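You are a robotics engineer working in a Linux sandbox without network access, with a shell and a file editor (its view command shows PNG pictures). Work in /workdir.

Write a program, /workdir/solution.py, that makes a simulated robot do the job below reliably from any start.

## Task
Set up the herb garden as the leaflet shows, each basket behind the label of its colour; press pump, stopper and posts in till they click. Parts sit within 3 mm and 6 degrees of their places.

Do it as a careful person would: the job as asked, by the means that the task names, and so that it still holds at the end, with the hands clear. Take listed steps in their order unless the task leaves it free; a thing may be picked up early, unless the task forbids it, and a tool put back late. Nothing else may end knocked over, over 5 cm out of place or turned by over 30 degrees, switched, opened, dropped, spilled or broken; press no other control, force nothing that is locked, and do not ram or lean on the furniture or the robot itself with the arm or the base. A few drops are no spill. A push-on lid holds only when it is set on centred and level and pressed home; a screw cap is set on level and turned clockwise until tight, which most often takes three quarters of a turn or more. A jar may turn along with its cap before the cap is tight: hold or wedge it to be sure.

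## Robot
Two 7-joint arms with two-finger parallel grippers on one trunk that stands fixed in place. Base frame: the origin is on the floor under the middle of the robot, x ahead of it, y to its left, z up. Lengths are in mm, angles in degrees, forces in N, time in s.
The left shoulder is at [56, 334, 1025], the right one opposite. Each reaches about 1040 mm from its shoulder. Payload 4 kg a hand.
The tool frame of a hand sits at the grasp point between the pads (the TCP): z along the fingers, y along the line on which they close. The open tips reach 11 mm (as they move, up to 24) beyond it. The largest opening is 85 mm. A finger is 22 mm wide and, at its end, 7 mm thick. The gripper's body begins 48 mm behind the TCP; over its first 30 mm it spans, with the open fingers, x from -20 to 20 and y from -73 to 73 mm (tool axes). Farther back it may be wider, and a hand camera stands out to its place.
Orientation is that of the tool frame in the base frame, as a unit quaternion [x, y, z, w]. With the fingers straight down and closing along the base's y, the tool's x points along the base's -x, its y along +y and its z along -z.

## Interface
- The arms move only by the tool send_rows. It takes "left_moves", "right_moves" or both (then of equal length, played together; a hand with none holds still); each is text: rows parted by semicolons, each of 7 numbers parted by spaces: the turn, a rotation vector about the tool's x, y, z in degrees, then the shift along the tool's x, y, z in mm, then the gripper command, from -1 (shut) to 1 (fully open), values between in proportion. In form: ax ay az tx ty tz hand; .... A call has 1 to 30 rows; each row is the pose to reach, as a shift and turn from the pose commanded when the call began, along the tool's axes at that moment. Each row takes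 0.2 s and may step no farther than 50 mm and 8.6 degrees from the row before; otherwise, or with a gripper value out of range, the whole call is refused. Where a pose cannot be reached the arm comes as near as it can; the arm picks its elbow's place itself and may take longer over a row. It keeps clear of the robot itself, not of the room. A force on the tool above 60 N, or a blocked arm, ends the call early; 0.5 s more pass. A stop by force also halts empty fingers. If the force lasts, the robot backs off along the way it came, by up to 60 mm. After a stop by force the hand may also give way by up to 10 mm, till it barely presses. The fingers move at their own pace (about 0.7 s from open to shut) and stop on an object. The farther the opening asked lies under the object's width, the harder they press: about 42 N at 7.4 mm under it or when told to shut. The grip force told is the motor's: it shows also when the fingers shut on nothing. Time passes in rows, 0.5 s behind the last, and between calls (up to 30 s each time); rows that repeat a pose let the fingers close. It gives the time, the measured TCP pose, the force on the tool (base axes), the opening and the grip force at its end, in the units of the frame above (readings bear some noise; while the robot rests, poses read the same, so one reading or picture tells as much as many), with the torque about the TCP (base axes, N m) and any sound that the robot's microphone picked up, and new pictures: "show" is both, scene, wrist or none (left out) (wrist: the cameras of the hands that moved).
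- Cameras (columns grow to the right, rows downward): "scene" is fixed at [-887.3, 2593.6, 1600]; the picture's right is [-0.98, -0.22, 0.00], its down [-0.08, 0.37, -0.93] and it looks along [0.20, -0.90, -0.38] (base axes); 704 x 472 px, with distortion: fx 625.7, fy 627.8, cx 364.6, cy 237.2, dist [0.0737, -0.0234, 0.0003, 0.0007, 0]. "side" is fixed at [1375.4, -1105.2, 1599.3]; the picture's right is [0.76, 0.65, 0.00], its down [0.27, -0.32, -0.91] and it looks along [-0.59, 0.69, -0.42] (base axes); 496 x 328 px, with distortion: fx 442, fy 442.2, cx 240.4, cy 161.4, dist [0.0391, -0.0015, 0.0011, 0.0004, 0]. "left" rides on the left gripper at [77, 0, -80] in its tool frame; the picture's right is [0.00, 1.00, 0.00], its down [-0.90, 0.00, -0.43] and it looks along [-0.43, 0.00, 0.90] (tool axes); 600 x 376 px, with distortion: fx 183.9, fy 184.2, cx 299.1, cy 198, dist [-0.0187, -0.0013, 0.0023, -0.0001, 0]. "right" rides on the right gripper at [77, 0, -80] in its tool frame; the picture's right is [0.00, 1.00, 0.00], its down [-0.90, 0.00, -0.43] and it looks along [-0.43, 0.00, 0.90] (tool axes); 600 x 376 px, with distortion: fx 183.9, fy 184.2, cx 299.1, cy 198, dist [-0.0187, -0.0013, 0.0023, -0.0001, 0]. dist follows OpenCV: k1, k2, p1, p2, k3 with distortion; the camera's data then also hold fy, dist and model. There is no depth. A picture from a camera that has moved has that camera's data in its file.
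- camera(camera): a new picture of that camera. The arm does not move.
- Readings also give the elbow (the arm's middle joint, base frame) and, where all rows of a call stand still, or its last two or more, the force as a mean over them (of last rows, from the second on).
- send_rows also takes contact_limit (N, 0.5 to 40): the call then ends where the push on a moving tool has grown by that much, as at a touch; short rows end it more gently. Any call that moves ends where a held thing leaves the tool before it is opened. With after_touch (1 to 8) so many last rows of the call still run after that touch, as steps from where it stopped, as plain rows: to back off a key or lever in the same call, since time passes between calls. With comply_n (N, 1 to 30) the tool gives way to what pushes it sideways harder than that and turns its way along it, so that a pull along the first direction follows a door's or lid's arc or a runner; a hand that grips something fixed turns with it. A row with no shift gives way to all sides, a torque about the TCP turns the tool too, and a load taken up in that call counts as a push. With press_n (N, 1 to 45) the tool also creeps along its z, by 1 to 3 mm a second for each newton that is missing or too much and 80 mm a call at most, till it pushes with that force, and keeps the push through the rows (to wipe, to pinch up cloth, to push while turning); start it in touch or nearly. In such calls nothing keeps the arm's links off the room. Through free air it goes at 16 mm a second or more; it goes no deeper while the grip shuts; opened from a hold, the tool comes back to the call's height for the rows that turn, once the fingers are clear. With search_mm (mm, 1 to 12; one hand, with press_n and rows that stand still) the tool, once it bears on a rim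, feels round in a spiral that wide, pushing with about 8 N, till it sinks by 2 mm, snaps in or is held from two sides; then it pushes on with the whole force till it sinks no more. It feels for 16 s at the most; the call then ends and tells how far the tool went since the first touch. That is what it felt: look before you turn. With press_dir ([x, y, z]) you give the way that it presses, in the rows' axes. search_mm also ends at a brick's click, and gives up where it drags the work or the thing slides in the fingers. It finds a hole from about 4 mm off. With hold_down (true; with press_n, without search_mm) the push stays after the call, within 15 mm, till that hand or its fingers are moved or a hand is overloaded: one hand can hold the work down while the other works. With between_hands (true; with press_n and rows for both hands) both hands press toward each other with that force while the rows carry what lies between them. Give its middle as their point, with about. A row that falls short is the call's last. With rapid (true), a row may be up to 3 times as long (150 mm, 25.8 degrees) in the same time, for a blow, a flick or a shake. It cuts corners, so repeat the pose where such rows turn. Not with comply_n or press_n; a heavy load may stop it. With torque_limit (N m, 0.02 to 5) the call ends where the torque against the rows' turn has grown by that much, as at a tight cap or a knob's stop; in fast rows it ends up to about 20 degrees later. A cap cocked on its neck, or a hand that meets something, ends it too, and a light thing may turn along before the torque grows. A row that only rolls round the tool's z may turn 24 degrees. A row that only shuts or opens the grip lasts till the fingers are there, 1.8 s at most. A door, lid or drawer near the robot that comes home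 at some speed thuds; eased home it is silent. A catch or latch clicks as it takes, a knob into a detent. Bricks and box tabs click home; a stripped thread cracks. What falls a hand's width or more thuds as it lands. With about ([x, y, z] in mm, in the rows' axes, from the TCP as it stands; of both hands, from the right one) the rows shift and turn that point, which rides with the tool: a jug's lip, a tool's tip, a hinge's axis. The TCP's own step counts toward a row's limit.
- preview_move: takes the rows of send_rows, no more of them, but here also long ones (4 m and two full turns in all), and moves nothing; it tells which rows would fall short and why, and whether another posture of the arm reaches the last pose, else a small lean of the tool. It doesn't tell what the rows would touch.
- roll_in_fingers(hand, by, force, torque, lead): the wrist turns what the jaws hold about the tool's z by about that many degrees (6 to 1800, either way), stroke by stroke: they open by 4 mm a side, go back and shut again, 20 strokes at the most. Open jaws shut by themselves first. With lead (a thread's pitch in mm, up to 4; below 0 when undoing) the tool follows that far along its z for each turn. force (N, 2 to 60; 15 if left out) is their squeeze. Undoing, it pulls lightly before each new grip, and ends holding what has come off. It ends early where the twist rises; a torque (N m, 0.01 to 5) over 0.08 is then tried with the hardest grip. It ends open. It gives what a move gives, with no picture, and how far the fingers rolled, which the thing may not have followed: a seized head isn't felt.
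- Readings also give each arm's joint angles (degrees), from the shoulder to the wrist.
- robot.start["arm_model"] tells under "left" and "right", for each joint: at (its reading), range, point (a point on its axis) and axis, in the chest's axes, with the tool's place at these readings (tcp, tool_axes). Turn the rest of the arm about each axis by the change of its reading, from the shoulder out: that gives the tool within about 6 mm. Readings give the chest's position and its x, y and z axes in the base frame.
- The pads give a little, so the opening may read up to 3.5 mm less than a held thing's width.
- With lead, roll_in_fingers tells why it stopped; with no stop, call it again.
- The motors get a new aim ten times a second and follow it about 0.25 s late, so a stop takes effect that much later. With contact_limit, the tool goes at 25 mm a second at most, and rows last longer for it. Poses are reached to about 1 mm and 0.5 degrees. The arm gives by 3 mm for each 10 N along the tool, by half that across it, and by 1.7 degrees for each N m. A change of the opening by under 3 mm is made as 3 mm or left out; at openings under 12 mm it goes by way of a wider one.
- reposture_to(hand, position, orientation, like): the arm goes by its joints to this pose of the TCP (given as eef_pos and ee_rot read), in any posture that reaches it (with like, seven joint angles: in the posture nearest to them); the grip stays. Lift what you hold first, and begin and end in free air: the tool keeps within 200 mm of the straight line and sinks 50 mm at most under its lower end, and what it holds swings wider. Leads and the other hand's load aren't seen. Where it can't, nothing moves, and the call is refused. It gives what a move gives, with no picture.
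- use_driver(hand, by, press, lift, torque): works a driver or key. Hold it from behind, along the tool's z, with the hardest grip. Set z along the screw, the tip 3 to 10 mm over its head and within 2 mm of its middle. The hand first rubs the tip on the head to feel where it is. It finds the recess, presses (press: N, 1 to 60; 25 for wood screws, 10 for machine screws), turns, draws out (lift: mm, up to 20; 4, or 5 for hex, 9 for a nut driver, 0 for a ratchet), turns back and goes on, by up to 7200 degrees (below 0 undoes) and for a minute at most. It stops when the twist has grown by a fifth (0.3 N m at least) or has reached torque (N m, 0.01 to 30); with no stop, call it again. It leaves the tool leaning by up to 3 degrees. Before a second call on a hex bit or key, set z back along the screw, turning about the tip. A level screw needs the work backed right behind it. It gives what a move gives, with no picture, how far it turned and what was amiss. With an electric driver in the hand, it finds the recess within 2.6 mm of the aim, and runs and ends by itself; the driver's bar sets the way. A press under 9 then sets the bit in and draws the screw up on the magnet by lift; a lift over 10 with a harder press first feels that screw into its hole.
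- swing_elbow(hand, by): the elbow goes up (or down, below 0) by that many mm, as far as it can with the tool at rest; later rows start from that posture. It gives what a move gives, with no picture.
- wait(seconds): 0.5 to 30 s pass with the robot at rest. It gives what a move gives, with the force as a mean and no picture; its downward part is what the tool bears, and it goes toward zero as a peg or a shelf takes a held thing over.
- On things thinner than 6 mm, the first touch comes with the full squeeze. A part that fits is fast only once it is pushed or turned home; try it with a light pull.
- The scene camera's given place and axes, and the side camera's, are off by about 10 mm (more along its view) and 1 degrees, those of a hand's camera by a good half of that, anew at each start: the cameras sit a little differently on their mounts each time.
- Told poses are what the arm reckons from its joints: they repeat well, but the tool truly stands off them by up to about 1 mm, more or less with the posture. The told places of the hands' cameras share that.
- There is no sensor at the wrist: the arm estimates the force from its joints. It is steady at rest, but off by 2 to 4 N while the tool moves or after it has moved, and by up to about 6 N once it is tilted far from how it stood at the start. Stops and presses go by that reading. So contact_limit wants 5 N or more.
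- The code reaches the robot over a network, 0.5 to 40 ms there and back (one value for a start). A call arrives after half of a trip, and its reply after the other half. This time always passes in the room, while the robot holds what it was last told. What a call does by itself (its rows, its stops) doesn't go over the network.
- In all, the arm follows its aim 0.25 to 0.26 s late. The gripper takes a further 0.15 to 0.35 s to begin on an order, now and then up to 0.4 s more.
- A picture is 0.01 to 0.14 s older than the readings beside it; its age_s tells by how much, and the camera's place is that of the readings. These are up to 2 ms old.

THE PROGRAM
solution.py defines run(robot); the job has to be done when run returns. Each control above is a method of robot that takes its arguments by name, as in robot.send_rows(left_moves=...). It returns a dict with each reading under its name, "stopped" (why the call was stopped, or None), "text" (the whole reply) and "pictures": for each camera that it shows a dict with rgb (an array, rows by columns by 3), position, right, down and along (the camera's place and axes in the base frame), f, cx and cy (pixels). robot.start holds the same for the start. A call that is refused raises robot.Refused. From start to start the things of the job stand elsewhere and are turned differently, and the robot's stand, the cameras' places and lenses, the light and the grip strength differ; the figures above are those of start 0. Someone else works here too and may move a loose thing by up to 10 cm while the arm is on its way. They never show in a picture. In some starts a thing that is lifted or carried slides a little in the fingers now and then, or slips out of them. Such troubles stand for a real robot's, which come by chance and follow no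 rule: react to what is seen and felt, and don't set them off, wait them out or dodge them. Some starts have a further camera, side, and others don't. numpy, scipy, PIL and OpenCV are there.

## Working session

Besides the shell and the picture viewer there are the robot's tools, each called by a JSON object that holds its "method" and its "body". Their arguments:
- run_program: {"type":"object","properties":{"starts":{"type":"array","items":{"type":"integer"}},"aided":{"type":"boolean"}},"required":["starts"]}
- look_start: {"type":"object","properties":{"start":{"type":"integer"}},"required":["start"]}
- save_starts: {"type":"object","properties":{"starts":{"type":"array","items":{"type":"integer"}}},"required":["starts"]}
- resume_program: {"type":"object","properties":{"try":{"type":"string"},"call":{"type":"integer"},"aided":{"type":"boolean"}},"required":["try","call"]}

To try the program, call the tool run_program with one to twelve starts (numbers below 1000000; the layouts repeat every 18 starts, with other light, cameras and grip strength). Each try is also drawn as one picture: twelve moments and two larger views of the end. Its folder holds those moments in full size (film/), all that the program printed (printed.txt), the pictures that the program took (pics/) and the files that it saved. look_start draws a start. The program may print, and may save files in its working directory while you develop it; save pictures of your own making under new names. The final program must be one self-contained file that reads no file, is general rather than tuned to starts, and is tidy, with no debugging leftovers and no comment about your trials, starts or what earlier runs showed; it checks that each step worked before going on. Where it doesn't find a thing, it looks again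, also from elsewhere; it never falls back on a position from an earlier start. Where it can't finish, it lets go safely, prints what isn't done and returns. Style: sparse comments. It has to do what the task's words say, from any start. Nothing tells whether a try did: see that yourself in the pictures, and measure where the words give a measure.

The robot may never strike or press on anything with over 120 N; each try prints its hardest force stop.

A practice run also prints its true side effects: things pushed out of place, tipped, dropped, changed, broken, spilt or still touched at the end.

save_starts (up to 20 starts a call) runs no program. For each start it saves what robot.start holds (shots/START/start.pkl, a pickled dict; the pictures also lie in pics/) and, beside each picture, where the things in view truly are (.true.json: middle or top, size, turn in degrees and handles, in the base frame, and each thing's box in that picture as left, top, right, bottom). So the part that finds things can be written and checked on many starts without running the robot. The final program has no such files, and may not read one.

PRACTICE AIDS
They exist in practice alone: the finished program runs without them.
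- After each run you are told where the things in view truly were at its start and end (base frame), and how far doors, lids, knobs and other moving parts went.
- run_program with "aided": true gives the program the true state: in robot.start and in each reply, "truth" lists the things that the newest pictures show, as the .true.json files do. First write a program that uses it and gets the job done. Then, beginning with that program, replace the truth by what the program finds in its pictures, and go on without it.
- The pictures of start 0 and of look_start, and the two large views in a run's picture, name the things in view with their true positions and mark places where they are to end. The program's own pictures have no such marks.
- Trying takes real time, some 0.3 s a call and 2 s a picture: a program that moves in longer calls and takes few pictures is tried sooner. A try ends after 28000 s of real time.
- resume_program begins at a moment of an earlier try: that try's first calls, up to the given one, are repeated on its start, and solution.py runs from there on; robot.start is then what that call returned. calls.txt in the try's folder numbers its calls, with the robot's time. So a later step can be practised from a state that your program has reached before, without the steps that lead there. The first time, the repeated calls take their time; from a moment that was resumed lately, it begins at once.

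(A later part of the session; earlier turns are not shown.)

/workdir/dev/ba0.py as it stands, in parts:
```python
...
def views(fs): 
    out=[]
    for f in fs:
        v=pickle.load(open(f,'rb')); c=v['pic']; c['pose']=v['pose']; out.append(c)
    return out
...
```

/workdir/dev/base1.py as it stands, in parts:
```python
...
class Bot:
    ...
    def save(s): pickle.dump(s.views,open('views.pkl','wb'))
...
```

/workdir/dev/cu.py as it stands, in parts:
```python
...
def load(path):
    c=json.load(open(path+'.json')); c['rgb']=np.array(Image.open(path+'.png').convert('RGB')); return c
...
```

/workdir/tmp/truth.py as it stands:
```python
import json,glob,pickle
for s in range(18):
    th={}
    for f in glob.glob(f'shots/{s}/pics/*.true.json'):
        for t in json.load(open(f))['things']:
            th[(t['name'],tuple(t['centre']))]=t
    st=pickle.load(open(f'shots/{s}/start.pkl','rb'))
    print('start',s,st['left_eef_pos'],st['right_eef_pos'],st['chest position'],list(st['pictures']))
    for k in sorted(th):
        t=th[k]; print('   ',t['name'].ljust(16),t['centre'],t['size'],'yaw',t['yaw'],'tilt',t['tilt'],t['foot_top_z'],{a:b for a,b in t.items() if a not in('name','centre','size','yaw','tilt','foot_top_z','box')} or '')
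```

```bash
cd /workdir; python tmp/truth.py | head -64; ls start0/pics; ls runs; cat start0/pics/000_scene.true.json 2>/dev/null | head -30
```

```text
start 0 [505.3, 356.2, 993.7] [442.4, -610.4, 1068.6] [-0.1, -0.1, 1024.9] ['scene', 'right', 'left', 'side']
    basil basket     [775.0, -112.0, 756.0] [45.0, 45.0, 49.0] yaw 5.0 tilt 0 [732.0, 781.0] 
    clear dome       [531.0, 56.0, 747.0] [45.0, 45.0, 30.0] yaw -124.0 tilt 0 [732.0, 762.0] 
    clear dome       [639.0, -321.0, 735.0] [45.0, 45.0, 30.0] yaw 75.0 tilt 0 [720.0, 750.0] 
    clear dome       [640.0, -253.0, 747.0] [45.0, 45.0, 30.0] yaw -7.0 tilt 0 [732.0, 762.0] 
    dill basket      [765.0, -53.0, 756.0] [45.0, 45.0, 49.0] yaw -90.0 tilt 0 [732.0, 781.0] 
    filler stopper   [656.0, 460.0, 743.0] [28.0, 28.0, 23.0] yaw 152.0 tilt 0 [732.0, 755.0] 
    garden board     [670.0, 135.0, 735.0] [860.0, 280.0, 30.0] yaw -90.0 tilt 0 [720.0, 750.0] 
    grow deck        [740.0, 415.0, 746.0] [208.0, 106.0, 29.0] yaw -90.0 tilt 0 [732.0, 761.0] 
    lamp post        [685.0, -263.0, 801.0] [15.0, 15.0, 138.0] yaw -90.0 tilt 0 [732.0, 870.0] 
    lamp post        [760.0, -263.0, 801.0] [15.0, 15.0, 138.0] yaw -90.0 tilt 0 [732.0, 870.0] 
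    light bar        [537.0, 251.0, 740.0] [270.0, 44.0, 16.0] yaw -81.0 tilt 0 [732.0, 748.0] 
    peat plug        [675.0, -82.0, 755.0] [24.0, 24.0, 47.0] yaw -13.0 tilt 0 [732.0, 779.0] 
    peat plug        [685.0, -190.0, 755.0] [24.0, 24.0, 47.0] yaw -90.0 tilt 0 [732.0, 779.0] 
    peat plug        [850.0, -84.0, 743.0] [24.0, 24.0, 47.0] yaw -42.0 tilt 0 [720.0, 767.0] 
    thyme basket     [765.0, -197.0, 756.0] [45.0, 45.0, 49.0] yaw -90.0 tilt 0 [732.0, 781.0] 
    water pump       [639.0, 253.0, 745.0] [40.0, 26.0, 36.0] yaw 113.0 tilt 90 [732.0, 758.0] 
start 1 [457.0, 294.4, 1046.2] [520.1, -156.6, 1028.4] [-0.1, 0.0, 1024.9] ['scene', 'right', 'left', 'side']
    basil basket     [765.0, -125.0, 756.0] [45.0, 45.0, 49.0] yaw -90.0 tilt 0 [732.0, 781.0] 
    clear dome       [584.0, 194.0, 747.0] [45.0, 45.0, 30.0] yaw -61.0 tilt 0 [732.0, 762.0] 
    clear dome       [624.0, -235.0, 747.0] [45.0, 45.0, 30.0] yaw 103.0 tilt 0 [732.0, 762.0] 
    clear dome       [694.0, -317.0, 741.0] [45.0, 45.0, 30.0] yaw -11.0 tilt 18 [719.0, 763.0] 
    dill basket      [743.0, -59.0, 756.0] [45.0, 45.0, 49.0] yaw 63.0 tilt 0 [732.0, 781.0] 
    filler stopper   [621.0, 354.0, 743.0] [28.0, 28.0, 23.0] yaw 86.0 tilt 0 [732.0, 755.0] 
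    garden board     [670.0, 135.0, 735.0] [860.0, 280.0, 30.0] yaw -90.0 tilt 0 [720.0, 750.0] 
    grow deck        [755.0, 499.0, 746.0] [208.0, 106.0, 29.0] yaw -27.0 tilt 0 [732.0, 761.0] 
    lamp post        [685.0, -263.0, 801.0] [15.0, 15.0, 138.0] yaw -90.0 tilt 0 [732.0, 870.0] 
    lamp post        [760.0, -263.0, 801.0] [15.0, 15.0, 138.0] yaw -90.0 tilt 0 [732.0, 870.0] 
    light bar        [570.0, 405.0, 740.0] [270.0, 44.0, 16.0] yaw -90.0 tilt 0 [732.0, 748.0] 
    peat plug        [649.0, -57.0, 755.0] [24.0, 24.0, 47.0] yaw -113.0 tilt 0 [732.0, 779.0] 
    peat plug        [761.0, -330.0, 743.0] [24.0, 24.0, 47.0] yaw 2.0 tilt 0 [720.0, 767.0] 
    peat plug        [834.0, -128.0, 743.0] [24.0, 24.0, 47.0] yaw -126.0 tilt 0 [720.0, 767.0] 
    thyme basket     [765.0, -197.0, 756.0] [45.0, 45.0, 49.0] yaw -90.0 tilt 0 [732.0, 781.0] 
    water pump       [665.0, 278.0, 745.0] [40.0, 26.0, 36.0] yaw 94.0 tilt 90 [732.0, 758.0] 
start 2 [506.5, 196.4, 1031.4] [510.2, -186.6, 1046.0] [0.1, 0.0, 1024.6] ['scene', 'right', 'left', 'side']
    basil basket     [757.0, -166.0, 756.0] [45.0, 45.0, 49.0] yaw -170.0 tilt 0 [732.0, 781.0] 
    clear dome       [578.0, -293.0, 747.0] [45.0, 45.0, 30.0] yaw 134.0 tilt 0 [732.0, 762.0] 
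    clear dome       [582.0, 7.0, 747.0] [45.0, 45.0, 30.0] yaw 169.0 tilt 0 [732.0, 762.0] 
    clear dome       [775.0, -384.0, 735.0] [45.0, 45.0, 30.0] yaw -16.0 tilt 0 [720.0, 750.0] 
    dill basket      [765.0, -103.0, 756.0] [45.0, 45.0, 49.0] yaw -90.0 tilt 0 [732.0, 781.0] 
    filler stopper   [640.0, 365.0, 743.0] [28.0, 28.0, 23.0] yaw -90.0 tilt 0 [732.0, 755.0] 
    garden board     [670.0, 85.0, 735.0] [860.0, 280.0, 30.0] yaw -90.0 tilt 0 [720.0, 750.0] 
    grow deck        [740.0, 365.0, 746.0] [208.0, 106.0, 29.0] yaw -90.0 tilt 0 [732.0, 761.0] 
    lamp post        [685.0, -313.0, 801.0] [15.0, 15.0, 138.0] yaw -90.0 tilt 0 [732.0, 870.0] 
    lamp post        [760.0, -313.0, 801.0] [15.0, 15.0, 138.0] yaw -90.0 tilt 0 [732.0, 870.0] 
    light bar        [567.0, 240.0, 740.0] [270.0, 44.0, 16.0] yaw -92.0 tilt 0 [732.0, 748.0] 
    peat plug        [645.0, -365.0, 743.0] [24.0, 24.0, 47.0] yaw 162.0 tilt 0 [720.0, 767.0] 
    peat plug        [685.0, -175.0, 755.0] [24.0, 24.0, 47.0] yaw -90.0 tilt 0 [732.0, 779.0] 
    peat plug        [863.0, 113.0, 743.0] [24.0, 24.0, 47.0] yaw 2.0 tilt 0 [720.0, 767.0] 
    thyme basket     [765.0, -247.0, 756.0] [45.0, 45.0, 49.0] yaw -90.0 tilt 0 [732.0, 781.0] 
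    water pump       [643.0, 441.0, 745.0] [40.0, 26.0, 36.0] yaw -147.0 tilt 90 [732.0, 758.0] 
start 3 [487.4, 240.4, 1010.4] [507.8, -193.8, 1050.9] [-0.0, -0.0, 1024.7] ['scene', 'right', 'left', 'side']
    basil basket     [765.0, -225.0, 756.0] [45.0, 45.0, 49.0] yaw -90.0 tilt 0 [732.0, 781.0] 
    clear dome       [531.0, -14.0, 747.0] [45.0, 45.0, 30.0] yaw -55.0 tilt 0 [732.0, 762.0] 
    clear dome       [595.0, -245.0, 747.0] [45.0, 45.0, 30.0] yaw -90.0 tilt 0 [732.0, 762.0] 
    clear dome       [598.0, -385.0, 747.0] [45.0, 45.0, 30.0] yaw -43.0 tilt 0 [732.0, 762.0] 
    dill basket      [783.0, -152.0, 756.0] [45.0, 45.0, 49.0] yaw -160.0 tilt 0 [732.0, 781.0] 
    filler stopper   [648.0, 281.0, 743.0] [28.0, 28.0, 23.0] yaw 117.0 tilt 0 [732.0, 755.0] 
    garden board     [670.0, 35.0, 735.0] [860.0, 280.0, 30.0] yaw -90.0 tilt 0 [720.0, 750.0] 
    grow deck        [740.0, 315.0, 746.0] [208.0, 106.0, 29.0] yaw -90.0 tilt 0 [732.0, 761.0] 
    lamp post        [685.0, -363.0, 801.0] [15.0, 15.0, 138.0] yaw -90.0 tilt 0 [732.0, 870.0] 
    lamp post        [760.0, -363.0, 801.0] [15.0, 15.0, 138.0] yaw -90.0 tilt 0 [732.0, 870.0] 
    light bar        [521.0, 254.0, 737.0] [270.0, 44.0, 16.0] yaw 94.0 tilt 20 [719.0, 755.0] 
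    peat plug        [682.0, -406.0, 743.0] [24.0, 24.0, 47.0] yaw -9.0 tilt 0 [720.0, 767.0] 
000_left.json
000_left.png
000_right.json
000_right.png
000_scene.json
000_scene.png
000_side.json
000_side.png
002_start0
003_start0
004_start0
004_start12
005_start12
009_start0
009_start1
009_start11
009_start13
009_start15
009_start17
009_start3
009_start4
009_start7
009_start8Traceback (most recent call last):
  File "/workdir/tmp/truth.py", line 10, in <module>
    t=th[k]; print('   ',t['name'].ljust(16),t['centre'],t['size'],'yaw',t['yaw'],'tilt',t['tilt'],t['foot_top_z'],{a:b for a,b in t.items() if a not in('name','centre','size','yaw','tilt','foot_top_z','box')} or '')
             ~~~~~^^^^^^^^^^^^^^^^^^^^^^^^^^^^^^^^^^^^^^^^^^^^^^^^^^^^^^^^^^^^^^^^^^^^^^^^^^^^^^^^^^^^^^^^^^^^^^^^^^^^^^^^^^^^^^^^^^^^^^^^^^^^^^^^^^^^^^^^^^^^^^^^^^^^^^^^^^^^^^^^^^^^^^^^^^^^^^^^^^^^^^^^^^^^^^^^^^^^^^
BrokenPipeError: [Errno 32] Broken pipe
```

View /workdir/start0/pics/000_side.png

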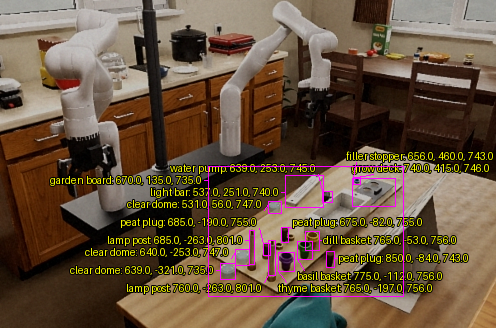

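```bash
cd /workdir; cat > tmp/showv.py <<'E'
import sys,pickle,numpy as np
from PIL import Image
V=pickle.load(open(sys.argv[1],'rb'));idx=[int(a) for a in sys.argv[3:]]
ims=[V[i]['rgb'] for i in idx]
while len(ims)%2: ims.append(ims[0]*0)
im=np.concatenate([np.concatenate(ims[i:i+2],1) for i in range(0,len(ims),2)],0)
Image.fromarray(im).save(sys.argv[2])
E
python tmp/showv.py runs/009_start0/views.pkl tmp/a.png 0 1 2 4 8 9 10 12; python - <<'E'
import pickle,glob
for f in sorted(glob.glob('/workdir/runs/002_start0/v*.pkl'))+sorted(glob.glob('/workdir/runs/003_start0/v*.pkl')):
    v=pickle.load(open(f,'rb')); print(f[-20:],[round(a) for a in v['pic']['position']],[round(a,2) for a in v['pic']['along']])
E
```

```text
/002_start0/v001.pkl [651, 150, 1121] [np.float64(0.87), np.float64(0.0), np.float64(-0.5)]
/002_start0/v002.pkl [772, 152, 1103] [np.float64(0.88), np.float64(0.0), np.float64(-0.48)]
/002_start0/v003.pkl [777, 128, 1081] [np.float64(0.88), np.float64(-0.0), np.float64(-0.48)]
/002_start0/v004.pkl [790, 222, 1042] [np.float64(0.87), np.float64(-0.0), np.float64(-0.49)]
/002_start0/v005.pkl [757, 221, 961] [np.float64(0.77), np.float64(0.0), np.float64(-0.63)]
/002_start0/v006.pkl [755, 81, 958] [np.float64(0.77), np.float64(-0.0), np.float64(-0.64)]
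/002_start0/v007.pkl [754, 83, 958] [np.float64(0.76), np.float64(-0.0), np.float64(-0.64)]
/002_start0/v008.pkl [680, 414, 978] [np.float64(0.44), np.float64(0.01), np.float64(-0.9)]
/002_start0/v009.pkl [684, 417, 890] [np.float64(0.42), np.float64(-0.01), np.float64(-0.91)]
/002_start0/v010.pkl [584, 253, 889] [np.float64(0.43), np.float64(0.0), np.float64(-0.9)]
/002_start0/v011.pkl [482, 253, 929] [np.float64(0.43), np.float64(0.0), np.float64(-0.9)]
/003_start0/v001.pkl [935, 150, 985] [np.float64(0.99), np.float64(0.0), np.float64(0.13)]
/003_start0/v002.pkl [934, 51, 985] [np.float64(0.95), np.float64(-0.25), np.float64(0.18)]
/003_start0/v003.pkl [881, 202, 904] [np.float64(1.0), np.float64(-0.0), np.float64(0.01)]
/003_start0/v004.pkl [880, 51, 905] [np.float64(0.96), np.float64(-0.26), np.float64(0.09)]
/003_start0/v005.pkl [690, 135, 900] [np.float64(0.71), np.float64(-0.0), np.float64(-0.7)]
/003_start0/v006.pkl [740, 136, 899] [np.float64(0.77), np.float64(0.0), np.float64(-0.64)]
/003_start0/v007.pkl [699, 230, 900] [np.float64(0.59), np.float64(-0.41), np.float64(-0.7)]
/003_start0/v008.pkl [578, 249, 837] [np.float64(0.75), np.float64(0.01), np.float64(-0.66)]
/003_start0/v009.pkl [583, 315, 813] [np.float64(0.49), np.float64(-0.57), np.float64(-0.66)]
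/003_start0/v010.pkl [570, 393, 796] [np.float64(0.79), np.float64(0.38), np.float64(-0.49)]
/003_start0/v011.pkl [665, 416, 848] [np.float64(0.43), np.float64(0.02), np.float64(-0.9)]
/003_start0/v012.pkl [668, 443, 843] [np.float64(0.46), np.float64(-0.09), np.float64(-0.88)]
/003_start0/v013.pkl [463, 70, 805] [np.float64(0.71), np.float64(-0.0), np.float64(-0.71)]
/003_start0/v014.pkl [456, -199, 1108] [np.float64(0.65), np.float64(-0.0), np.float64(-0.76)]
/003_start0/v015.pkl [600, -129, 900] [np.float64(0.58), np.float64(0.0), np.float64(-0.82)]
/003_start0/v016.pkl [662, -129, 852] [np.float64(0.77), np.float64(0.0), np.float64(-0.64)]
/003_start0/v017.pkl [562, -108, 808] [np.float64(0.91), np.float64(-0.0), np.float64(-0.41)]
/003_start0/v018.pkl [522, -280, 830] [np.float64(0.91), np.float64(0.0), np.float64(-0.41)]
/003_start0/v019.pkl [622, -263, 930] [np.float64(0.82), np.float64(0.0), np.float64(-0.57)]
/003_start0/v020.pkl [701, -419, 880] [np.float64(0.28), np.float64(0.77), np.float64(-0.57)]
```

View /workdir/tmp/a.png

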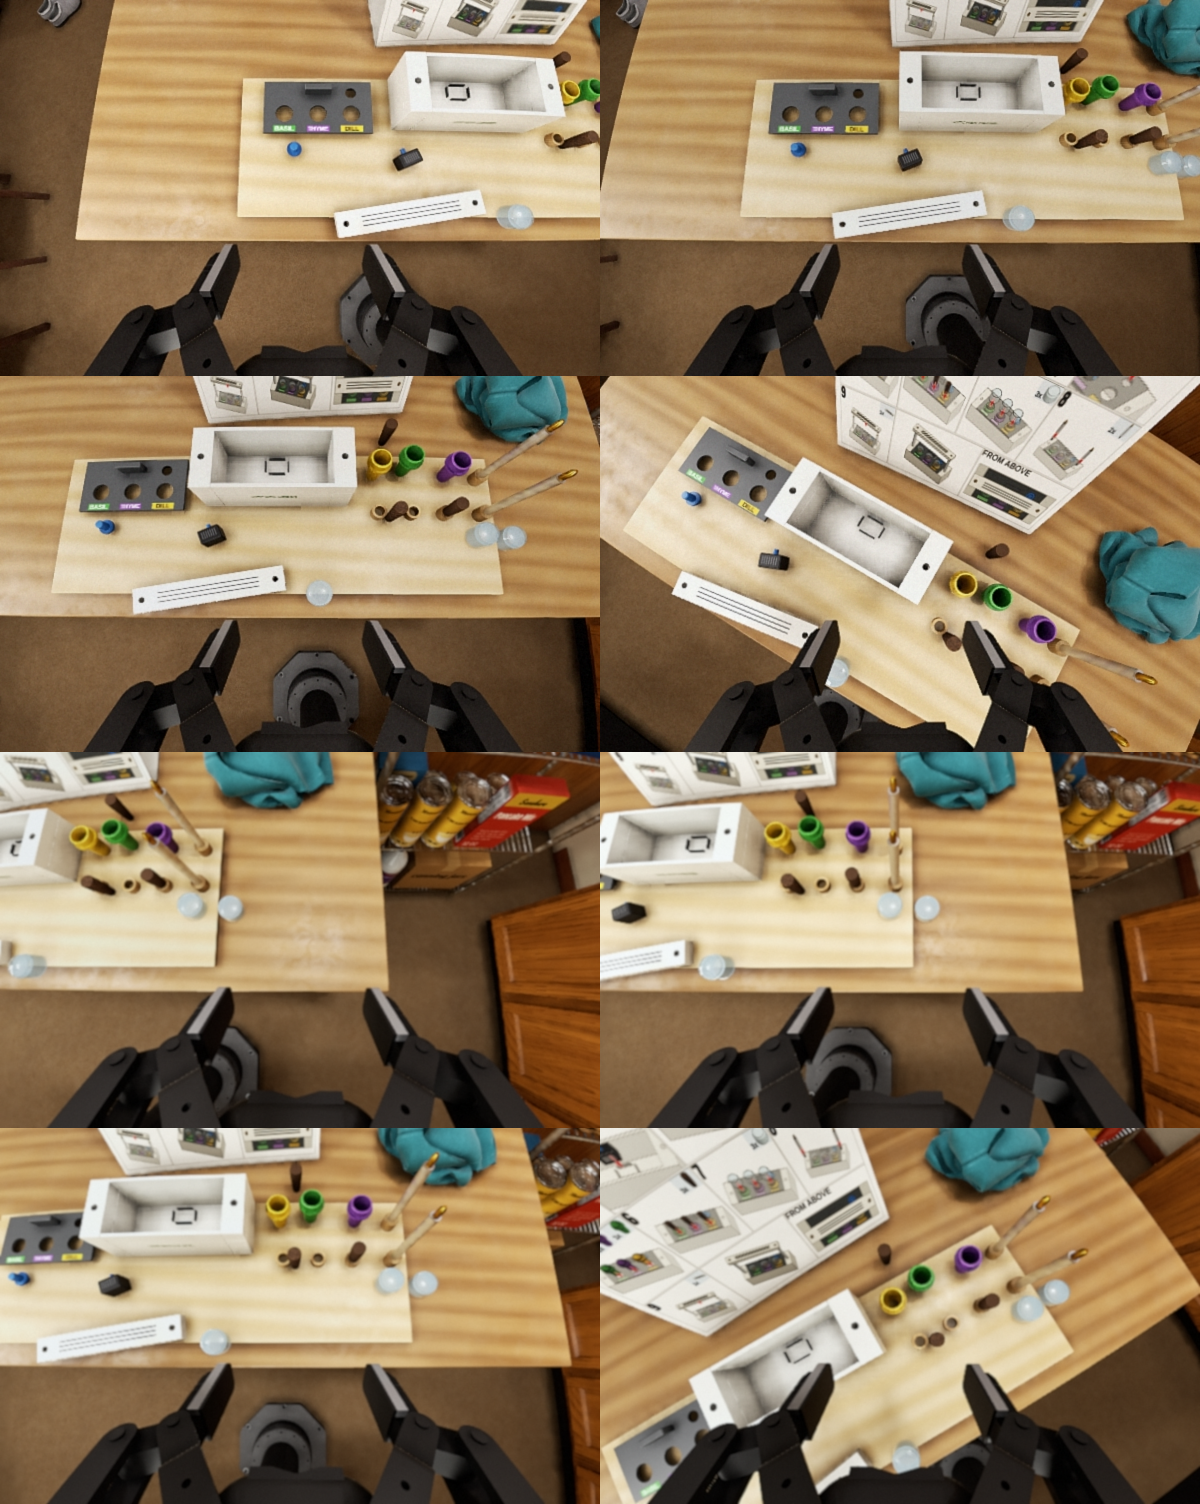

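```bash
cd /workdir; cat > dev/base2.py <<'E'
import numpy as np, pickle, time
from scipy.spatial.transform import Rotation as Rot
np.set_printoptions(suppress=True,linewidth=170)
FLIP=np.diag([1.,-1,-1])
def Rz(a): return Rot.from_euler('z',a,degrees=True).as_matrix()
def Ry(a): return Rot.from_euler('y',a,degrees=True).as_matrix()
def Rx(a): return Rot.from_euler('x',a,degrees=True).as_matrix()
def ori(yaw,tilt): return Rz(yaw)@Ry(-tilt)@FLIP
def tip(w): return 10.5+np.sqrt(57.5**2-(w/2-5.7)**2)-44
A=lambda *v: np.array(v,float)
class Bot:
    def __init__(s,robot):
        s.r=robot; s.last=robot.start; s.views=[]
        s.g={h:(-1 if s.last[h+'_grip_force']>5 else s.last[h+'_gripper_width']/42.6-1) for h in('left','right')}
        s.g={h:min(v,1) for h,v in s.g.items()}
    def pose(s,h):
        return np.array(s.last[h+'_eef_pos'],float),Rot.from_quat(s.last[h+'_ee_rot']).as_matrix()
    def send(s,h,rows,**kw):
        s.last=s.r.send_rows(**{h+'_moves':';'.join(' '.join('%.3f'%v for v in r) for r in rows)},**kw)
        return s.last
    def move(s,h,p,R=None,w=None,step=40,say=None,**kw):
        if w is not None: s.g[h]=min(w/42.5-1,1)
        if R is None: R=s.pose(h)[1]
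        for _ in range(4):
            p0,R0=s.pose(h)
            d=R0.T@(np.array(p,float)-p0); rv=np.degrees(Rot.from_matrix(R0.T@R).as_rotvec())
            n=int(max(np.linalg.norm(d)/step,np.linalg.norm(rv)/7,1)+0.999)
            rows=[[*(rv*min(k,n)/n),*(d*min(k,n)/n),s.g[h]] for k in range(1,n+3)]
            s.send(h,rows[:30],**kw)
            if len(rows)<=30 or s.last['stopped']: break
        if say or s.last['stopped']: s.tell(h,say,p,R)
    def by(s,h,d,**kw): s.move(h,s.pose(h)[0]+d,**kw)
    def grip(s,h,w):
        s.g[h]=min(w/42.5-1,1); s.send(h,[[0]*6+[s.g[h]]]); s.tell(h,'grip %g'%w)
    def tell(s,h,say,p=None,R=None):
        p1,R1=s.pose(h);L=s.last
        e='' if p is None else 'err %s %.1f'%(np.round(p1-p,1),np.degrees(Rot.from_matrix(R1.T@R).magnitude()))
        extra=[l for l in L['text'].split('\n') if not l.startswith(('left_','right_','time_s','chest'))]
        print(h[0],say,p1,e,'q',np.round(L[h+'_joint angles']).astype(int),'F',L[h+'_wrist_force'],'w',L[h+'_gripper_width'],L[h+'_grip_force'],' | '.join(extra)[:400])
    def press(s,h,n,rows=8,**kw):
        d=s.pose(h)[1].T@[0,0,-1]
        s.send(h,[[0]*6+[s.g[h]]]*rows,press_n=n,press_dir=[float(v) for v in d],**kw); s.tell(h,'press %g'%n)
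    def flip(s):
        rows={}
        for h in('left','right'):
            q7=s.last[h+'_joint angles'][6]; m=s.r.start['arm_model'][h]
            sg=np.sign(np.dot(m['axis'][6],np.array(m['tool_axes'])[2]))
            a=-np.sign(q7)*sg*180
            rows[h+'_moves']=';'.join('0 0 %.2f 0 0 0 1'%(a*min(k,9)/9) for k in range(1,11))
        s.last=s.r.send_rows(**rows)
    def pic(s,h,tag='',names=()):
        r=s.r.camera(camera=h)
        c=dict(r['pictures'][h]); c.update(pose=s.pose(h),truth=r.get('truth'),hand=h,tag=tag,width=s.last[h+'_gripper_width'],q=s.last[h+'_joint angles'],poses={k:s.pose(k) for k in('left','right')})
        s.views.append(c); s.save()
        for t in r.get('truth') or []:
            if any(n in t['name'] for n in names): print('   truth',tag,t['name'],t['centre'],t['yaw'],t['tilt'],t['foot_top_z'])
        return c
    def save(s): pickle.dump(s.views,open('views.pkl','wb'))
    def look(s,h,target,yaw,tilt,dist,tag='',names=()):
        R=ori(yaw,tilt);al=R@A(-.43,0,.9)
        s.move(h,np.array(target)-al*dist-R@[77,0,-80],R); return s.pic(h,tag,names)
    def pick(s,h,t,R,w,wo,wg=0,up=90,names=()):
        p=np.array(t)-R[:,2]*tip(w)
        s.move(h,p+[0,0,up],R,w=wo); s.pic(h,'pre',names)
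        s.move(h,p+[0,0,8],R,step=25); s.move(h,p,R,say='at'); s.grip(h,wg)
        s.pic(h,'held',names); return p
E
cat > dev/e1.py <<'E'
def run(robot):
    b=Bot(robot); b.flip(); h='left'
    b.move('right',[450,-500,1050],ori(0,15))
    b.move(h,[560,253,950],ori(0,10))
    N=['pump']
    R=ori(23+90,0)
    R=ori(23,0)
    p=b.pick(h,[639,253,738],R,40,60,names=N)
    b.by(h,[0,0,60]); b.pic(h,'lift',N)
    b.move(h,[640,250,p[2]+60],ori(100,0)); b.move(h,[640,250,p[2]+60],ori(180,0),say='spun')
    b.move(h,[640,250,p[2]+5],ori(180,0)); b.move(h,[640,250,p[2]-3],ori(180,0),contact_limit=6,say='down')
    b.grip(h,60); b.pic(h,'set',N); b.by(h,[0,0,150]); b.move(h,[600,250,920],ori(90,0)); b.move(h,[560,250,920],ori(0,30)); b.pic(h,'after',N)
    # look at the left hand with the right one
    b.move(h,[600,120,950],ori(0,0),w=30)
    b.look('right',[600,120,1030],90,100,200,'hand'); b.tell('right','')
    b.move(h,[600,120,950],ori(90,0),w=30); b.pic('right','hand2')
    b.move('right',[450,-500,1050],ori(0,15))
E
cat dev/base2.py dev/e1.py > solution.py
```

```text
(no output)
```

{"method": "run_program", "body": {"starts": [0], "aided": true}}

```text
start 0: the program ran to its end; ended at 48 s after 27 calls; force stops 0; side effects: none; picture: runs/010_start0/film.png
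truly, at the start (base frame, mm): grow deck middle [740.0, 415.0, 746.0], turned -90.0 degrees; basil basket middle [775.0, -112.0, 756.0], turned 5.0 degrees; peat plug middle [675.0, -82.0, 755.0], turned -13.0 degrees; clear dome middle [531.0, 56.0, 747.0], turned -124.0 degrees; thyme basket middle [765.0, -197.0, 756.0], turned -90.0 degrees; peat plug middle [850.0, -84.0, 743.0], turned -42.0 degrees; clear dome middle [640.0, -253.0, 747.0], turned -7.0 degrees; dill basket middle [765.0, -53.0, 756.0], turned -90.0 degrees; peat plug middle [685.0, -190.0, 755.0], turned -90.0 degrees; clear dome middle [639.0, -321.0, 735.0], turned 75.0 degrees; light bar middle [537.0, 251.0, 740.0], turned -81.0 degrees; water pump middle [639.0, 253.0, 745.0], turned 113.0 degrees; filler stopper middle [656.0, 460.0, 743.0], turned 152.0 degrees; lamp post middle [760.0, -263.0, 801.0], turned -90.0 degrees; lamp post middle [685.0, -263.0, 801.0], turned -90.0 degrees; garden board middle [670.0, 135.0, 735.0], turned -90.0 degrees
truly, at the end (base frame, mm): grow deck middle [740.0, 415.0, 746.0], turned -90.0 degrees; basil basket middle [775.0, -112.0, 756.0], turned 5.0 degrees; peat plug middle [675.0, -82.0, 755.0], turned -13.0 degrees; clear dome middle [531.0, 56.0, 747.0], turned -124.0 degrees; thyme basket middle [765.0, -197.0, 756.0], turned -90.0 degrees; peat plug middle [850.0, -84.0, 743.0], turned -42.0 degrees; clear dome middle [640.0, -253.0, 747.0], turned -7.0 degrees; dill basket middle [765.0, -53.0, 756.0], turned -90.0 degrees; peat plug middle [685.0, -190.0, 755.0], turned -90.0 degrees; clear dome middle [639.0, -321.0, 735.0], turned 75.0 degrees; light bar middle [537.0, 251.0, 740.0], turned -81.0 degrees; water pump middle [640.0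, 250.0, 745.0], turned -90.0 degrees; filler stopper middle [656.0, 460.0, 743.0], turned 152.0 degrees; lamp post middle [760.0, -263.0, 801.0], turned -90.0 degrees; lamp post middle [685.0, -263.0, 801.0], turned -90.0 degrees; garden board middle [670.0, 135.0, 735.0], turned -90.0 degrees
   truth pre water pump [639.0, 253.0, 745.0] 113.0 90 [732.0, 758.0]
l at [639.6 253.1 760.2] err [0.6 0.1 0. ] 0.5 q [ 34  66  58  76 -56  68   5] F [-0.8, -0.9, 0.4] w 60.4 0.1 left joints allow a turn about the tool's z of: [240.0, -180.0]
l grip 0 [639.6 253.1 760.3]  q [ 34  66  58  76 -56  68   5] F [-0.8, -1.0, 0.4] w 40.0 42.0 left joints allow a turn about the tool's z of: [240.0, -180.0]
   truth held water pump [639.0, 253.0, 745.0] 113.0 90 [732.0, 758.0]
   truth lift water pump [639.0, 253.0, 805.0] 113.0 90 [792.0, 818.0]
l spun [640.  250.3 820.4] err [0.  0.3 0.2] 0.3 q [  40   71   81   75  -70   86 -147] F [0.1, -0.9, -1.0] w 40.0 41.5 left joints allow a turn about the tool's z of: [360.0, -30.0]
l down [640.2 250.6 760.6] err [0.2 0.6 3.4] 0.4 q [  40   76   78   76  -73   82 -146] F [-0.8, -0.7, 1.2] w 40.0 41.4 left joints allow a turn about the tool's z of: [360.0, -30.0] | stopped in row 2 (left hand): the force on the tool changed by as much as was asked; the commanded pose now lies on the row's line, as far along as the tool got
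l grip 60 [640.2 250.6 760.6]  q [  40   76   78   76  -73   82 -146] F [-0.5, -0.8, 0.9] w 59.6 0.0 left joints allow a turn about the tool's z of: [360.0, -30.0]
   truth set water pump [640.0, 250.0, 745.0] -90.0 90 [732.0, 758.0]
   truth after water pump [640.0, 250.0, 745.0] -90.0 90 [732.0, 758.0]
r  [ 600.2   19.7 1021.3]  q [ -24  116 -117   84   39   42   69] F [-1.3, -1.0, -1.6] w 85.2 0.0 right joints allow a turn about the tool's z of: [320.0, -120.0]
```

```bash
cd /workdir; python tmp/showv.py runs/010_start0/views.pkl tmp/a.png 0 1 2 3 5 6
```

```text
(no output)
```

View /workdir/tmp/a.png

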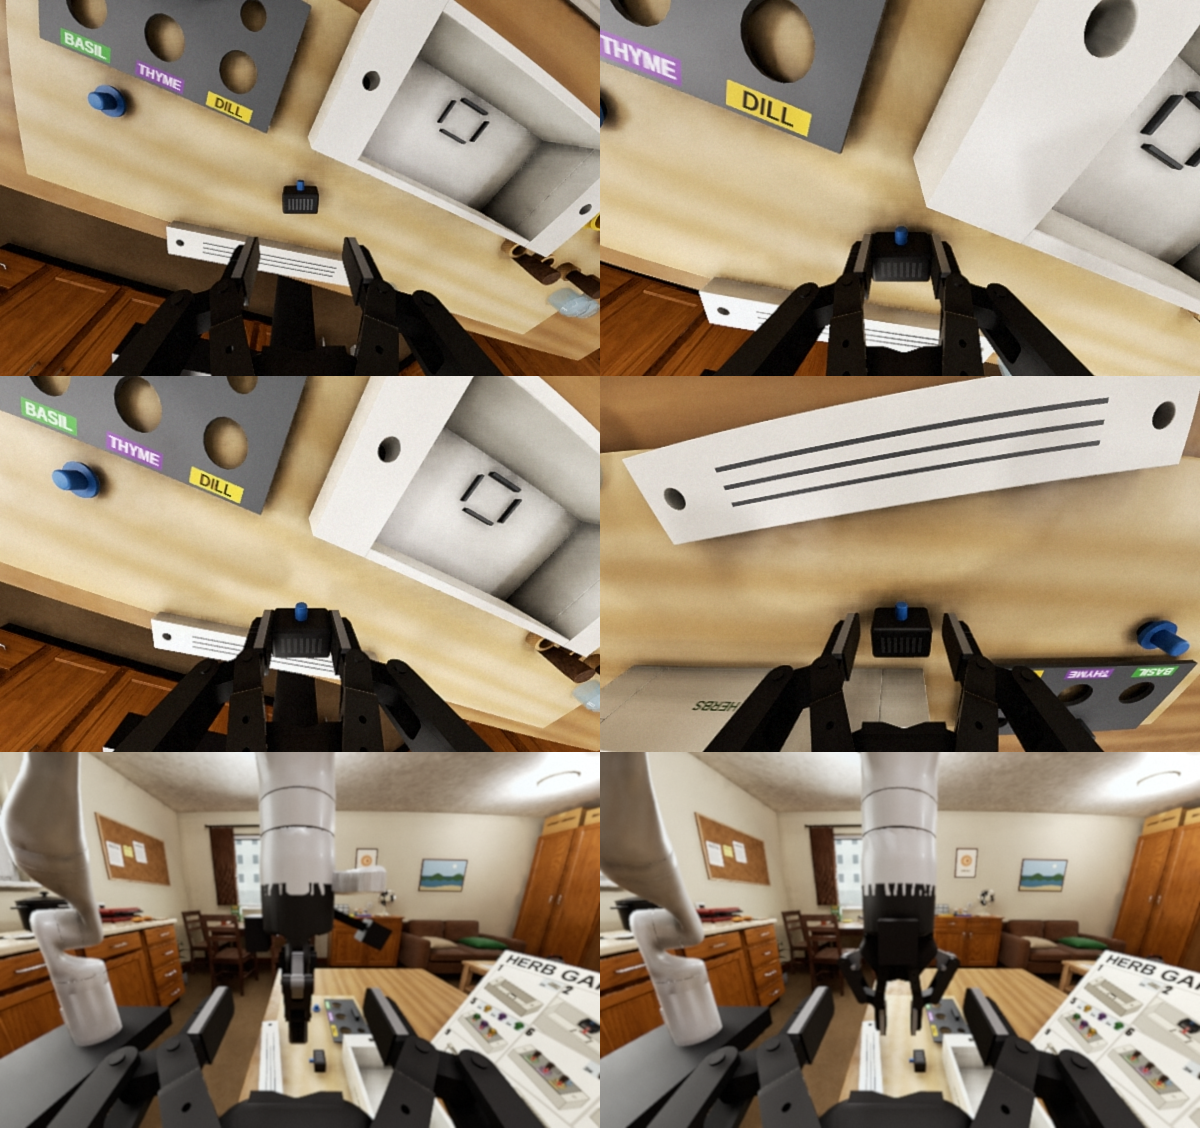

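```bash
cd /workdir; cut -c1-110 runs/010_start0/calls.txt | tail -14; cat > dev/e2.py <<'E'
def run(robot):
    b=Bot(robot); h='left'; N=['pump','tank']
    # lying, outlet to the robot: body centre x=645, z=745
    a=55;R=ori(0,a)
    t=A(645,250,745)+A(1.5,0,-0.5)
    p=b.pick(h,t,R,40,56,names=N)
    c=R.T@(A(645,250,745)-p)
    b.by(h,[0,0,120]); R2=ori(0,90-a)
    print('c',c)
    b.move(h,[700,200,900],R2); b.pic(h,'carry',N)
E
cat dev/base2.py dev/e2.py > tmp/x.py
```

```text
14 21.9 s send_rows
15 23.1 s send_rows
16 24.2 s send_rows
17 24.2 s camera
18 26.0 s send_rows
19 29.5 s send_rows
20 33.2 s send_rows
21 33.3 s camera
22 35.3 s send_rows
23 39.6 s send_rows
24 39.6 s camera
25 43.2 s send_rows
26 43.2 s camera
27 47.5 s send_rows
```

```bash
cd /workdir; cat > dev/e2.py <<'E'
def run(robot):
    b=Bot(robot); h='left'; N=['pump','tank']
    b.move(h,[560,250,920],ori(90,0)); b.move(h,[560,250,900],ori(170,-20))
    R=ori(180,-30); C=A(645,250,745)
    p=b.pick(h,C+A(4,0,-2),R,40,56,names=N)
    c=R.T@(C-p)
    b.by(h,[0,0,120]); b.move(h,[600,250,900],ori(90,0)); R=ori(0,60); b.move(h,[620,250,850],R,say='turned'); b.pic(h,'carry',N)
    p=A(640,250,745)-R@c
    b.move(h,p+[0,0,6],R,say='above'); b.move(h,p-[0,0,4],R,contact_limit=6,say='down'); b.pic(h,'down',N)
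    b.grip(h,56); b.by(h,[0,0,80]); b.pic(h,'up',N)
    R=ori(0,30); C=A(640,250,745)
    p=b.pick(h,C+A(4,0,-1),R,40,56,names=N); c=R.T@(C-p)
    b.by(h,[0,0,110]); p=A(777.5,135,751)-R@c
    b.move(h,p+[0,0,90],R,say='over'); b.pic(h,'over',N)
    b.move(h,p+[0,0,10],R,say='near'); b.pic(h,'near',N)
    b.move(h,p+[0,0,-4],R,contact_limit=6,say='touch'); b.pic(h,'touch',N)
    for n in(8,15,25,35,45):
        b.press(h,n); b.pic(h,'press',N)
    b.grip(h,56); b.by(h,[0,0,100],say='off'); b.pic(h,'done',N)
E
cat dev/base2.py dev/e2.py > solution.py
```

```text
(no output)
```

{"method": "resume_program", "body": {"try": "runs/010_start0", "call": 20, "aided": true}}

```text
start 0: the program ran to its end; ended at 89 s after 44 calls; force stops 0; side effects: none; picture: runs/011_start0/film.png
truly, at the start (base frame, mm): grow deck middle [740.0, 415.0, 746.0], turned -90.0 degrees; basil basket middle [775.0, -112.0, 756.0], turned 5.0 degrees; peat plug middle [675.0, -82.0, 755.0], turned -13.0 degrees; clear dome middle [531.0, 56.0, 747.0], turned -124.0 degrees; thyme basket middle [765.0, -197.0, 756.0], turned -90.0 degrees; peat plug middle [850.0, -84.0, 743.0], turned -42.0 degrees; clear dome middle [640.0, -253.0, 747.0], turned -7.0 degrees; dill basket middle [765.0, -53.0, 756.0], turned -90.0 degrees; peat plug middle [685.0, -190.0, 755.0], turned -90.0 degrees; clear dome middle [639.0, -321.0, 735.0], turned 75.0 degrees; light bar middle [537.0, 251.0, 740.0], turned -81.0 degrees; water pump middle [639.0, 253.0, 745.0], turned 113.0 degrees; filler stopper middle [656.0, 460.0, 743.0], turned 152.0 degrees; lamp post middle [760.0, -263.0, 801.0], turned -90.0 degrees; lamp post middle [685.0, -263.0, 801.0], turned -90.0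 degrees; garden board middle [670.0, 135.0, 735.0], turned -90.0 degrees
truly, at the end (base frame, mm): grow deck middle [740.0, 415.0, 746.0], turned -90.0 degrees; basil basket middle [775.0, -112.0, 756.0], turned 5.0 degrees; peat plug middle [675.0, -82.0, 755.0], turned -13.0 degrees; clear dome middle [531.0, 56.0, 747.0], turned -124.0 degrees; thyme basket middle [765.0, -197.0, 756.0], turned -90.0 degrees; peat plug middle [850.0, -84.0, 743.0], turned -42.0 degrees; clear dome middle [640.0, -253.0, 747.0], turned -7.0 degrees; dill basket middle [765.0, -53.0, 756.0], turned -90.0 degrees; peat plug middle [685.0, -190.0, 755.0], turned -90.0 degrees; clear dome middle [639.0, -321.0, 735.0], turned 75.0 degrees; light bar middle [537.0, 251.0, 740.0], turned -81.0 degrees; water pump middle [777.0, 135.0, 756.0], turned 90.0 degrees; filler stopper middle [656.0, 460.0, 743.0], turned 152.0 degrees; lamp post middle [760.0, -263.0, 801.0], turned -90.0 degrees; lamp post middle [685.0, -263.0, 801.0], turned -90.0 degrees; garden tank middle [754.0, 135.0, 764.0], turned -90.0 degrees
797.0]
l touch [769.9 134.8 771. ] err [-0.5 -0.2  5.8] 0.1 q [ 50  79  76  76 -90  53  29] F [-1.5, -1.2, 0.7] w 40.0 41.9 left joints allow a turn about the tool's z of: [140.0, -200.0] | stopped in row 2 (left hand): the force on the tool changed by as much as was asked; the commanded pose now lies on the row's line, as far along as the tool got
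   truth touch water pump [777.0, 135.0, 757.0] 90.0 0 [739.0, 776.0]
   truth touch garden tank [754.0, 135.0, 764.0] -90.0 0 [732.0, 797.0]
l press 8 [770.1 134.9 770.9]  q [ 51  79  76  76 -90  52  29] F [-4.3, -0.7, 6.9] w 40.0 41.8 left joints allow a turn about the tool's z of: [140.0, -200.0]
   truth press water pump [778.0, 135.0, 757.0] 90.0 0 [739.0, 775.0]
   truth press garden tank [754.0, 135.0, 764.0] -90.0 0 [732.0, 797.0]
l press 15 [770.2 134.9 770.7]  q [ 51  79  76  76 -90  52  29] F [-7.7, -0.1, 14.4] w 40.0 42.0 left joints allow a turn about the tool's z of: [150.0, -200.0]
   truth press water pump [778.0, 135.0, 757.0] 90.0 0 [739.0, 775.0]
   truth press garden tank [754.0, 135.0, 764.0] -90.0 0 [732.0, 797.0]
l press 25 [769.8 134.8 769.7]  q [ 51  79  76  76 -90  52  29] F [-10.3, -0.8, 24.9] w 40.0 42.3 left joints allow a turn about the tool's z of: [150.0, -200.0] | heard: snap
   truth press water pump [777.0, 135.0, 756.0] 90.0 0 [738.0, 774.0]
   truth press garden tank [754.0, 135.0, 764.0] -90.0 0 [732.0, 797.0]
l press 35 [769.8 134.8 769.4]  q [ 51  78  75  77 -90  51  30] F [-16.0, 0.3, 34.8] w 40.0 41.5 left joints allow a turn about the tool's z of: [150.0, -200.0]
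   truth press water pump [777.0, 135.0, 756.0] 90.0 0 [738.0, 774.0]
   truth press garden tank [754.0, 135.0, 764.0] -90.0 0 [732.0, 797.0]
l press 45 [770.2 134.8 768.3]  q [ 51  79  75  77 -91  50  30] F [-20.3, 4.5, 44.7] w 40.0 41.7 left joints allow a turn about the tool's z of: [150.0, -200.0]
   truth press water pump [777.0, 135.0, 756.0] 90.0 0 [738.0, 774.0]
   truth press garden tank [754.0, 135.0, 764.0] -90.0 0 [732.0, 797.0]
l grip 56 [770.  135.  768.2]  q [ 51  78  74  78 -90  50  30] F [0.4, -0.4, -0.2] w 56.0 0.1 left joints allow a turn about the tool's z of: [140.0, -200.0]
l off [772.1 135.3 834.2] err [  2.1   0.3 -34. ] 1.5 q [ 50  73  78  74 -83  56  25] F [-0.7, -2.0, 0.7] w 56.0 0.1 left joints allow a turn about the tool's z of: [150.0, -200.0]
   truth done water pump [777.0, 135.0, 756.0] 90.0 0 [738.0, 774.0]
   truth done garden tank [754.0, 135.0, 764.0] -90.0 0 [732.0, 797.0]
```

```bash
cd /workdir; cut -c1-230 runs/011_start0/printed.txt | grep -v tank | head -30; python tmp/showv.py runs/011_start0/views.pkl tmp/a.png 1 3 6 7 9 15
```

```text
   truth pre water pump [640.0, 250.0, 745.0] -90.0 90 [732.0, 758.0]
l at [637.7 249.8 762.5] err [-0.2 -0.2  0.3] 0.2 q [  54   74   77  112 -109   57 -113] F [-0.3, -1.7, -0.2] w 55.6 0.1 left joints allow a turn about the tool's z of: [330.0, -150.0]
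l grip 0 [638.  249.8 762.7]  q [  54   74   77  112 -109   57 -113] F [-0.6, -0.6, -0.4] w 40.0 41.8 left joints allow a turn about the tool's z of: [330.0, -150.0]
   truth held water pump [640.0, 249.0, 745.0] -90.0 90 [732.0, 758.0]
l turned [619.9 249.8 849.8] err [-0.1 -0.2 -0.2] 0.3 q [  65   86   84  136 -152   70   86] F [-0.6, -2.6, -0.4] w 40.0 42.1 left joints allow a turn about the tool's z of: [130.0, -310.0]
   truth carry water pump [637.0, 250.0, 847.0] 90.0 0 [829.0, 865.0]
l above [623.1 250.  757.9] err [ 0.3  0.  -0.2] 0.5 q [  65  100   74  132 -168   70   84] F [-0.2, -1.2, -0.8] w 40.0 41.6 left joints allow a turn about the tool's z of: [60.0, -290.0]
l down [623.  250.1 753. ] err [0.2 0.1 4.9] 0.3 q [  66  100   73  131 -169   68   84] F [-1.2, -1.9, 0.4] w 40.0 41.7 left joints allow a turn about the tool's z of: [50.0, -280.0] | stopped in row 2 (left hand): the force on th
   truth down water pump [640.0, 250.0, 751.0] 90.0 0 [733.0, 769.0]
l grip 56 [623. 250. 753.]  q [  66  100   73  131 -169   68   84] F [-1.0, -1.8, -0.1] w 55.6 0.0 left joints allow a turn about the tool's z of: [50.0, -280.0]
   truth up water pump [640.0, 250.0, 750.0] 90.0 0 [732.0, 768.0]
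   truth pre water pump [640.0, 250.0, 750.0] 90.0 0 [732.0, 768.0]
l at [632.9 250.  763.2] err [-0.  0. -0.] 0.2 q [  54   72   75  112 -108   55   69] F [-0.4, -2.0, -0.4] w 55.6 0.0 left joints allow a turn about the tool's z of: [140.0, -330.0]
l grip 0 [632.9 250.2 763.4]  q [  54   72   75  112 -108   55   69] F [-0.4, -2.4, -0.1] w 40.0 41.3 left joints allow a turn about the tool's z of: [140.0, -330.0]
   truth held water pump [640.0, 250.0, 750.0] 90.0 0 [732.0, 768.0]
l over [771.2 134.8 858.7] err [ 0.8 -0.2 -0.5] 0.2 q [ 51  72  82  74 -83  59  24] F [-1.0, -1.5, -1.1] w 40.0 41.8 left joints allow a turn about the tool's z of: [150.0, -200.0]
   truth over water pump [779.0, 135.0, 845.0] 90.0 0 [827.0, 863.0]
l near [770.5 135.7 779.6] err [0.1 0.7 0.4] 0.1 q [ 51  78  77  76 -89  54  28] F [-1.1, -1.4, -0.9] w 40.0 42.5 left joints allow a turn about the tool's z of: [140.0, -200.0]
   truth near water pump [778.0, 136.0, 766.0] 90.0 0 [748.0, 784.0]
l touch [769.9 134.8 771. ] err [-0.5 -0.2  5.8] 0.1 q [ 50  79  76  76 -90  53  29] F [-1.5, -1.2, 0.7] w 40.0 41.9 left joints allow a turn about the tool's z of: [140.0, -200.0] | stopped in row 2 (left hand): the force on the 
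   truth touch water pump [777.0, 135.0, 757.0] 90.0 0 [739.0, 776.0]
l press 8 [770.1 134.9 770.9]  q [ 51  79  76  76 -90  52  29] F [-4.3, -0.7, 6.9] w 40.0 41.8 left joints allow a turn about the tool's z of: [140.0, -200.0]
   truth press water pump [778.0, 135.0, 757.0] 90.0 0 [739.0, 775.0]
l press 15 [770.2 134.9 770.7]  q [ 51  79  76  76 -90  52  29] F [-7.7, -0.1, 14.4] w 40.0 42.0 left joints allow a turn about the tool's z of: [150.0, -200.0]
   truth press water pump [778.0, 135.0, 757.0] 90.0 0 [739.0, 775.0]
l press 25 [769.8 134.8 769.7]  q [ 51  79  76  76 -90  52  29] F [-10.3, -0.8, 24.9] w 40.0 42.3 left joints allow a turn about the tool's z of: [150.0, -200.0] | heard: snap
   truth press water pump [777.0, 135.0, 756.0] 90.0 0 [738.0, 774.0]
l press 35 [769.8 134.8 769.4]  q [ 51  78  75  77 -90  51  30] F [-16.0, 0.3, 34.8] w 40.0 41.5 left joints allow a turn about the tool's z of: [150.0, -200.0]
   truth press water pump [777.0, 135.0, 756.0] 90.0 0 [738.0, 774.0]
l press 45 [770.2 134.8 768.3]  q [ 51  79  75  77 -91  50  30] F [-20.3, 4.5, 44.7] w 40.0 41.7 left joints allow a turn about the tool's z of: [150.0, -200.0]
```

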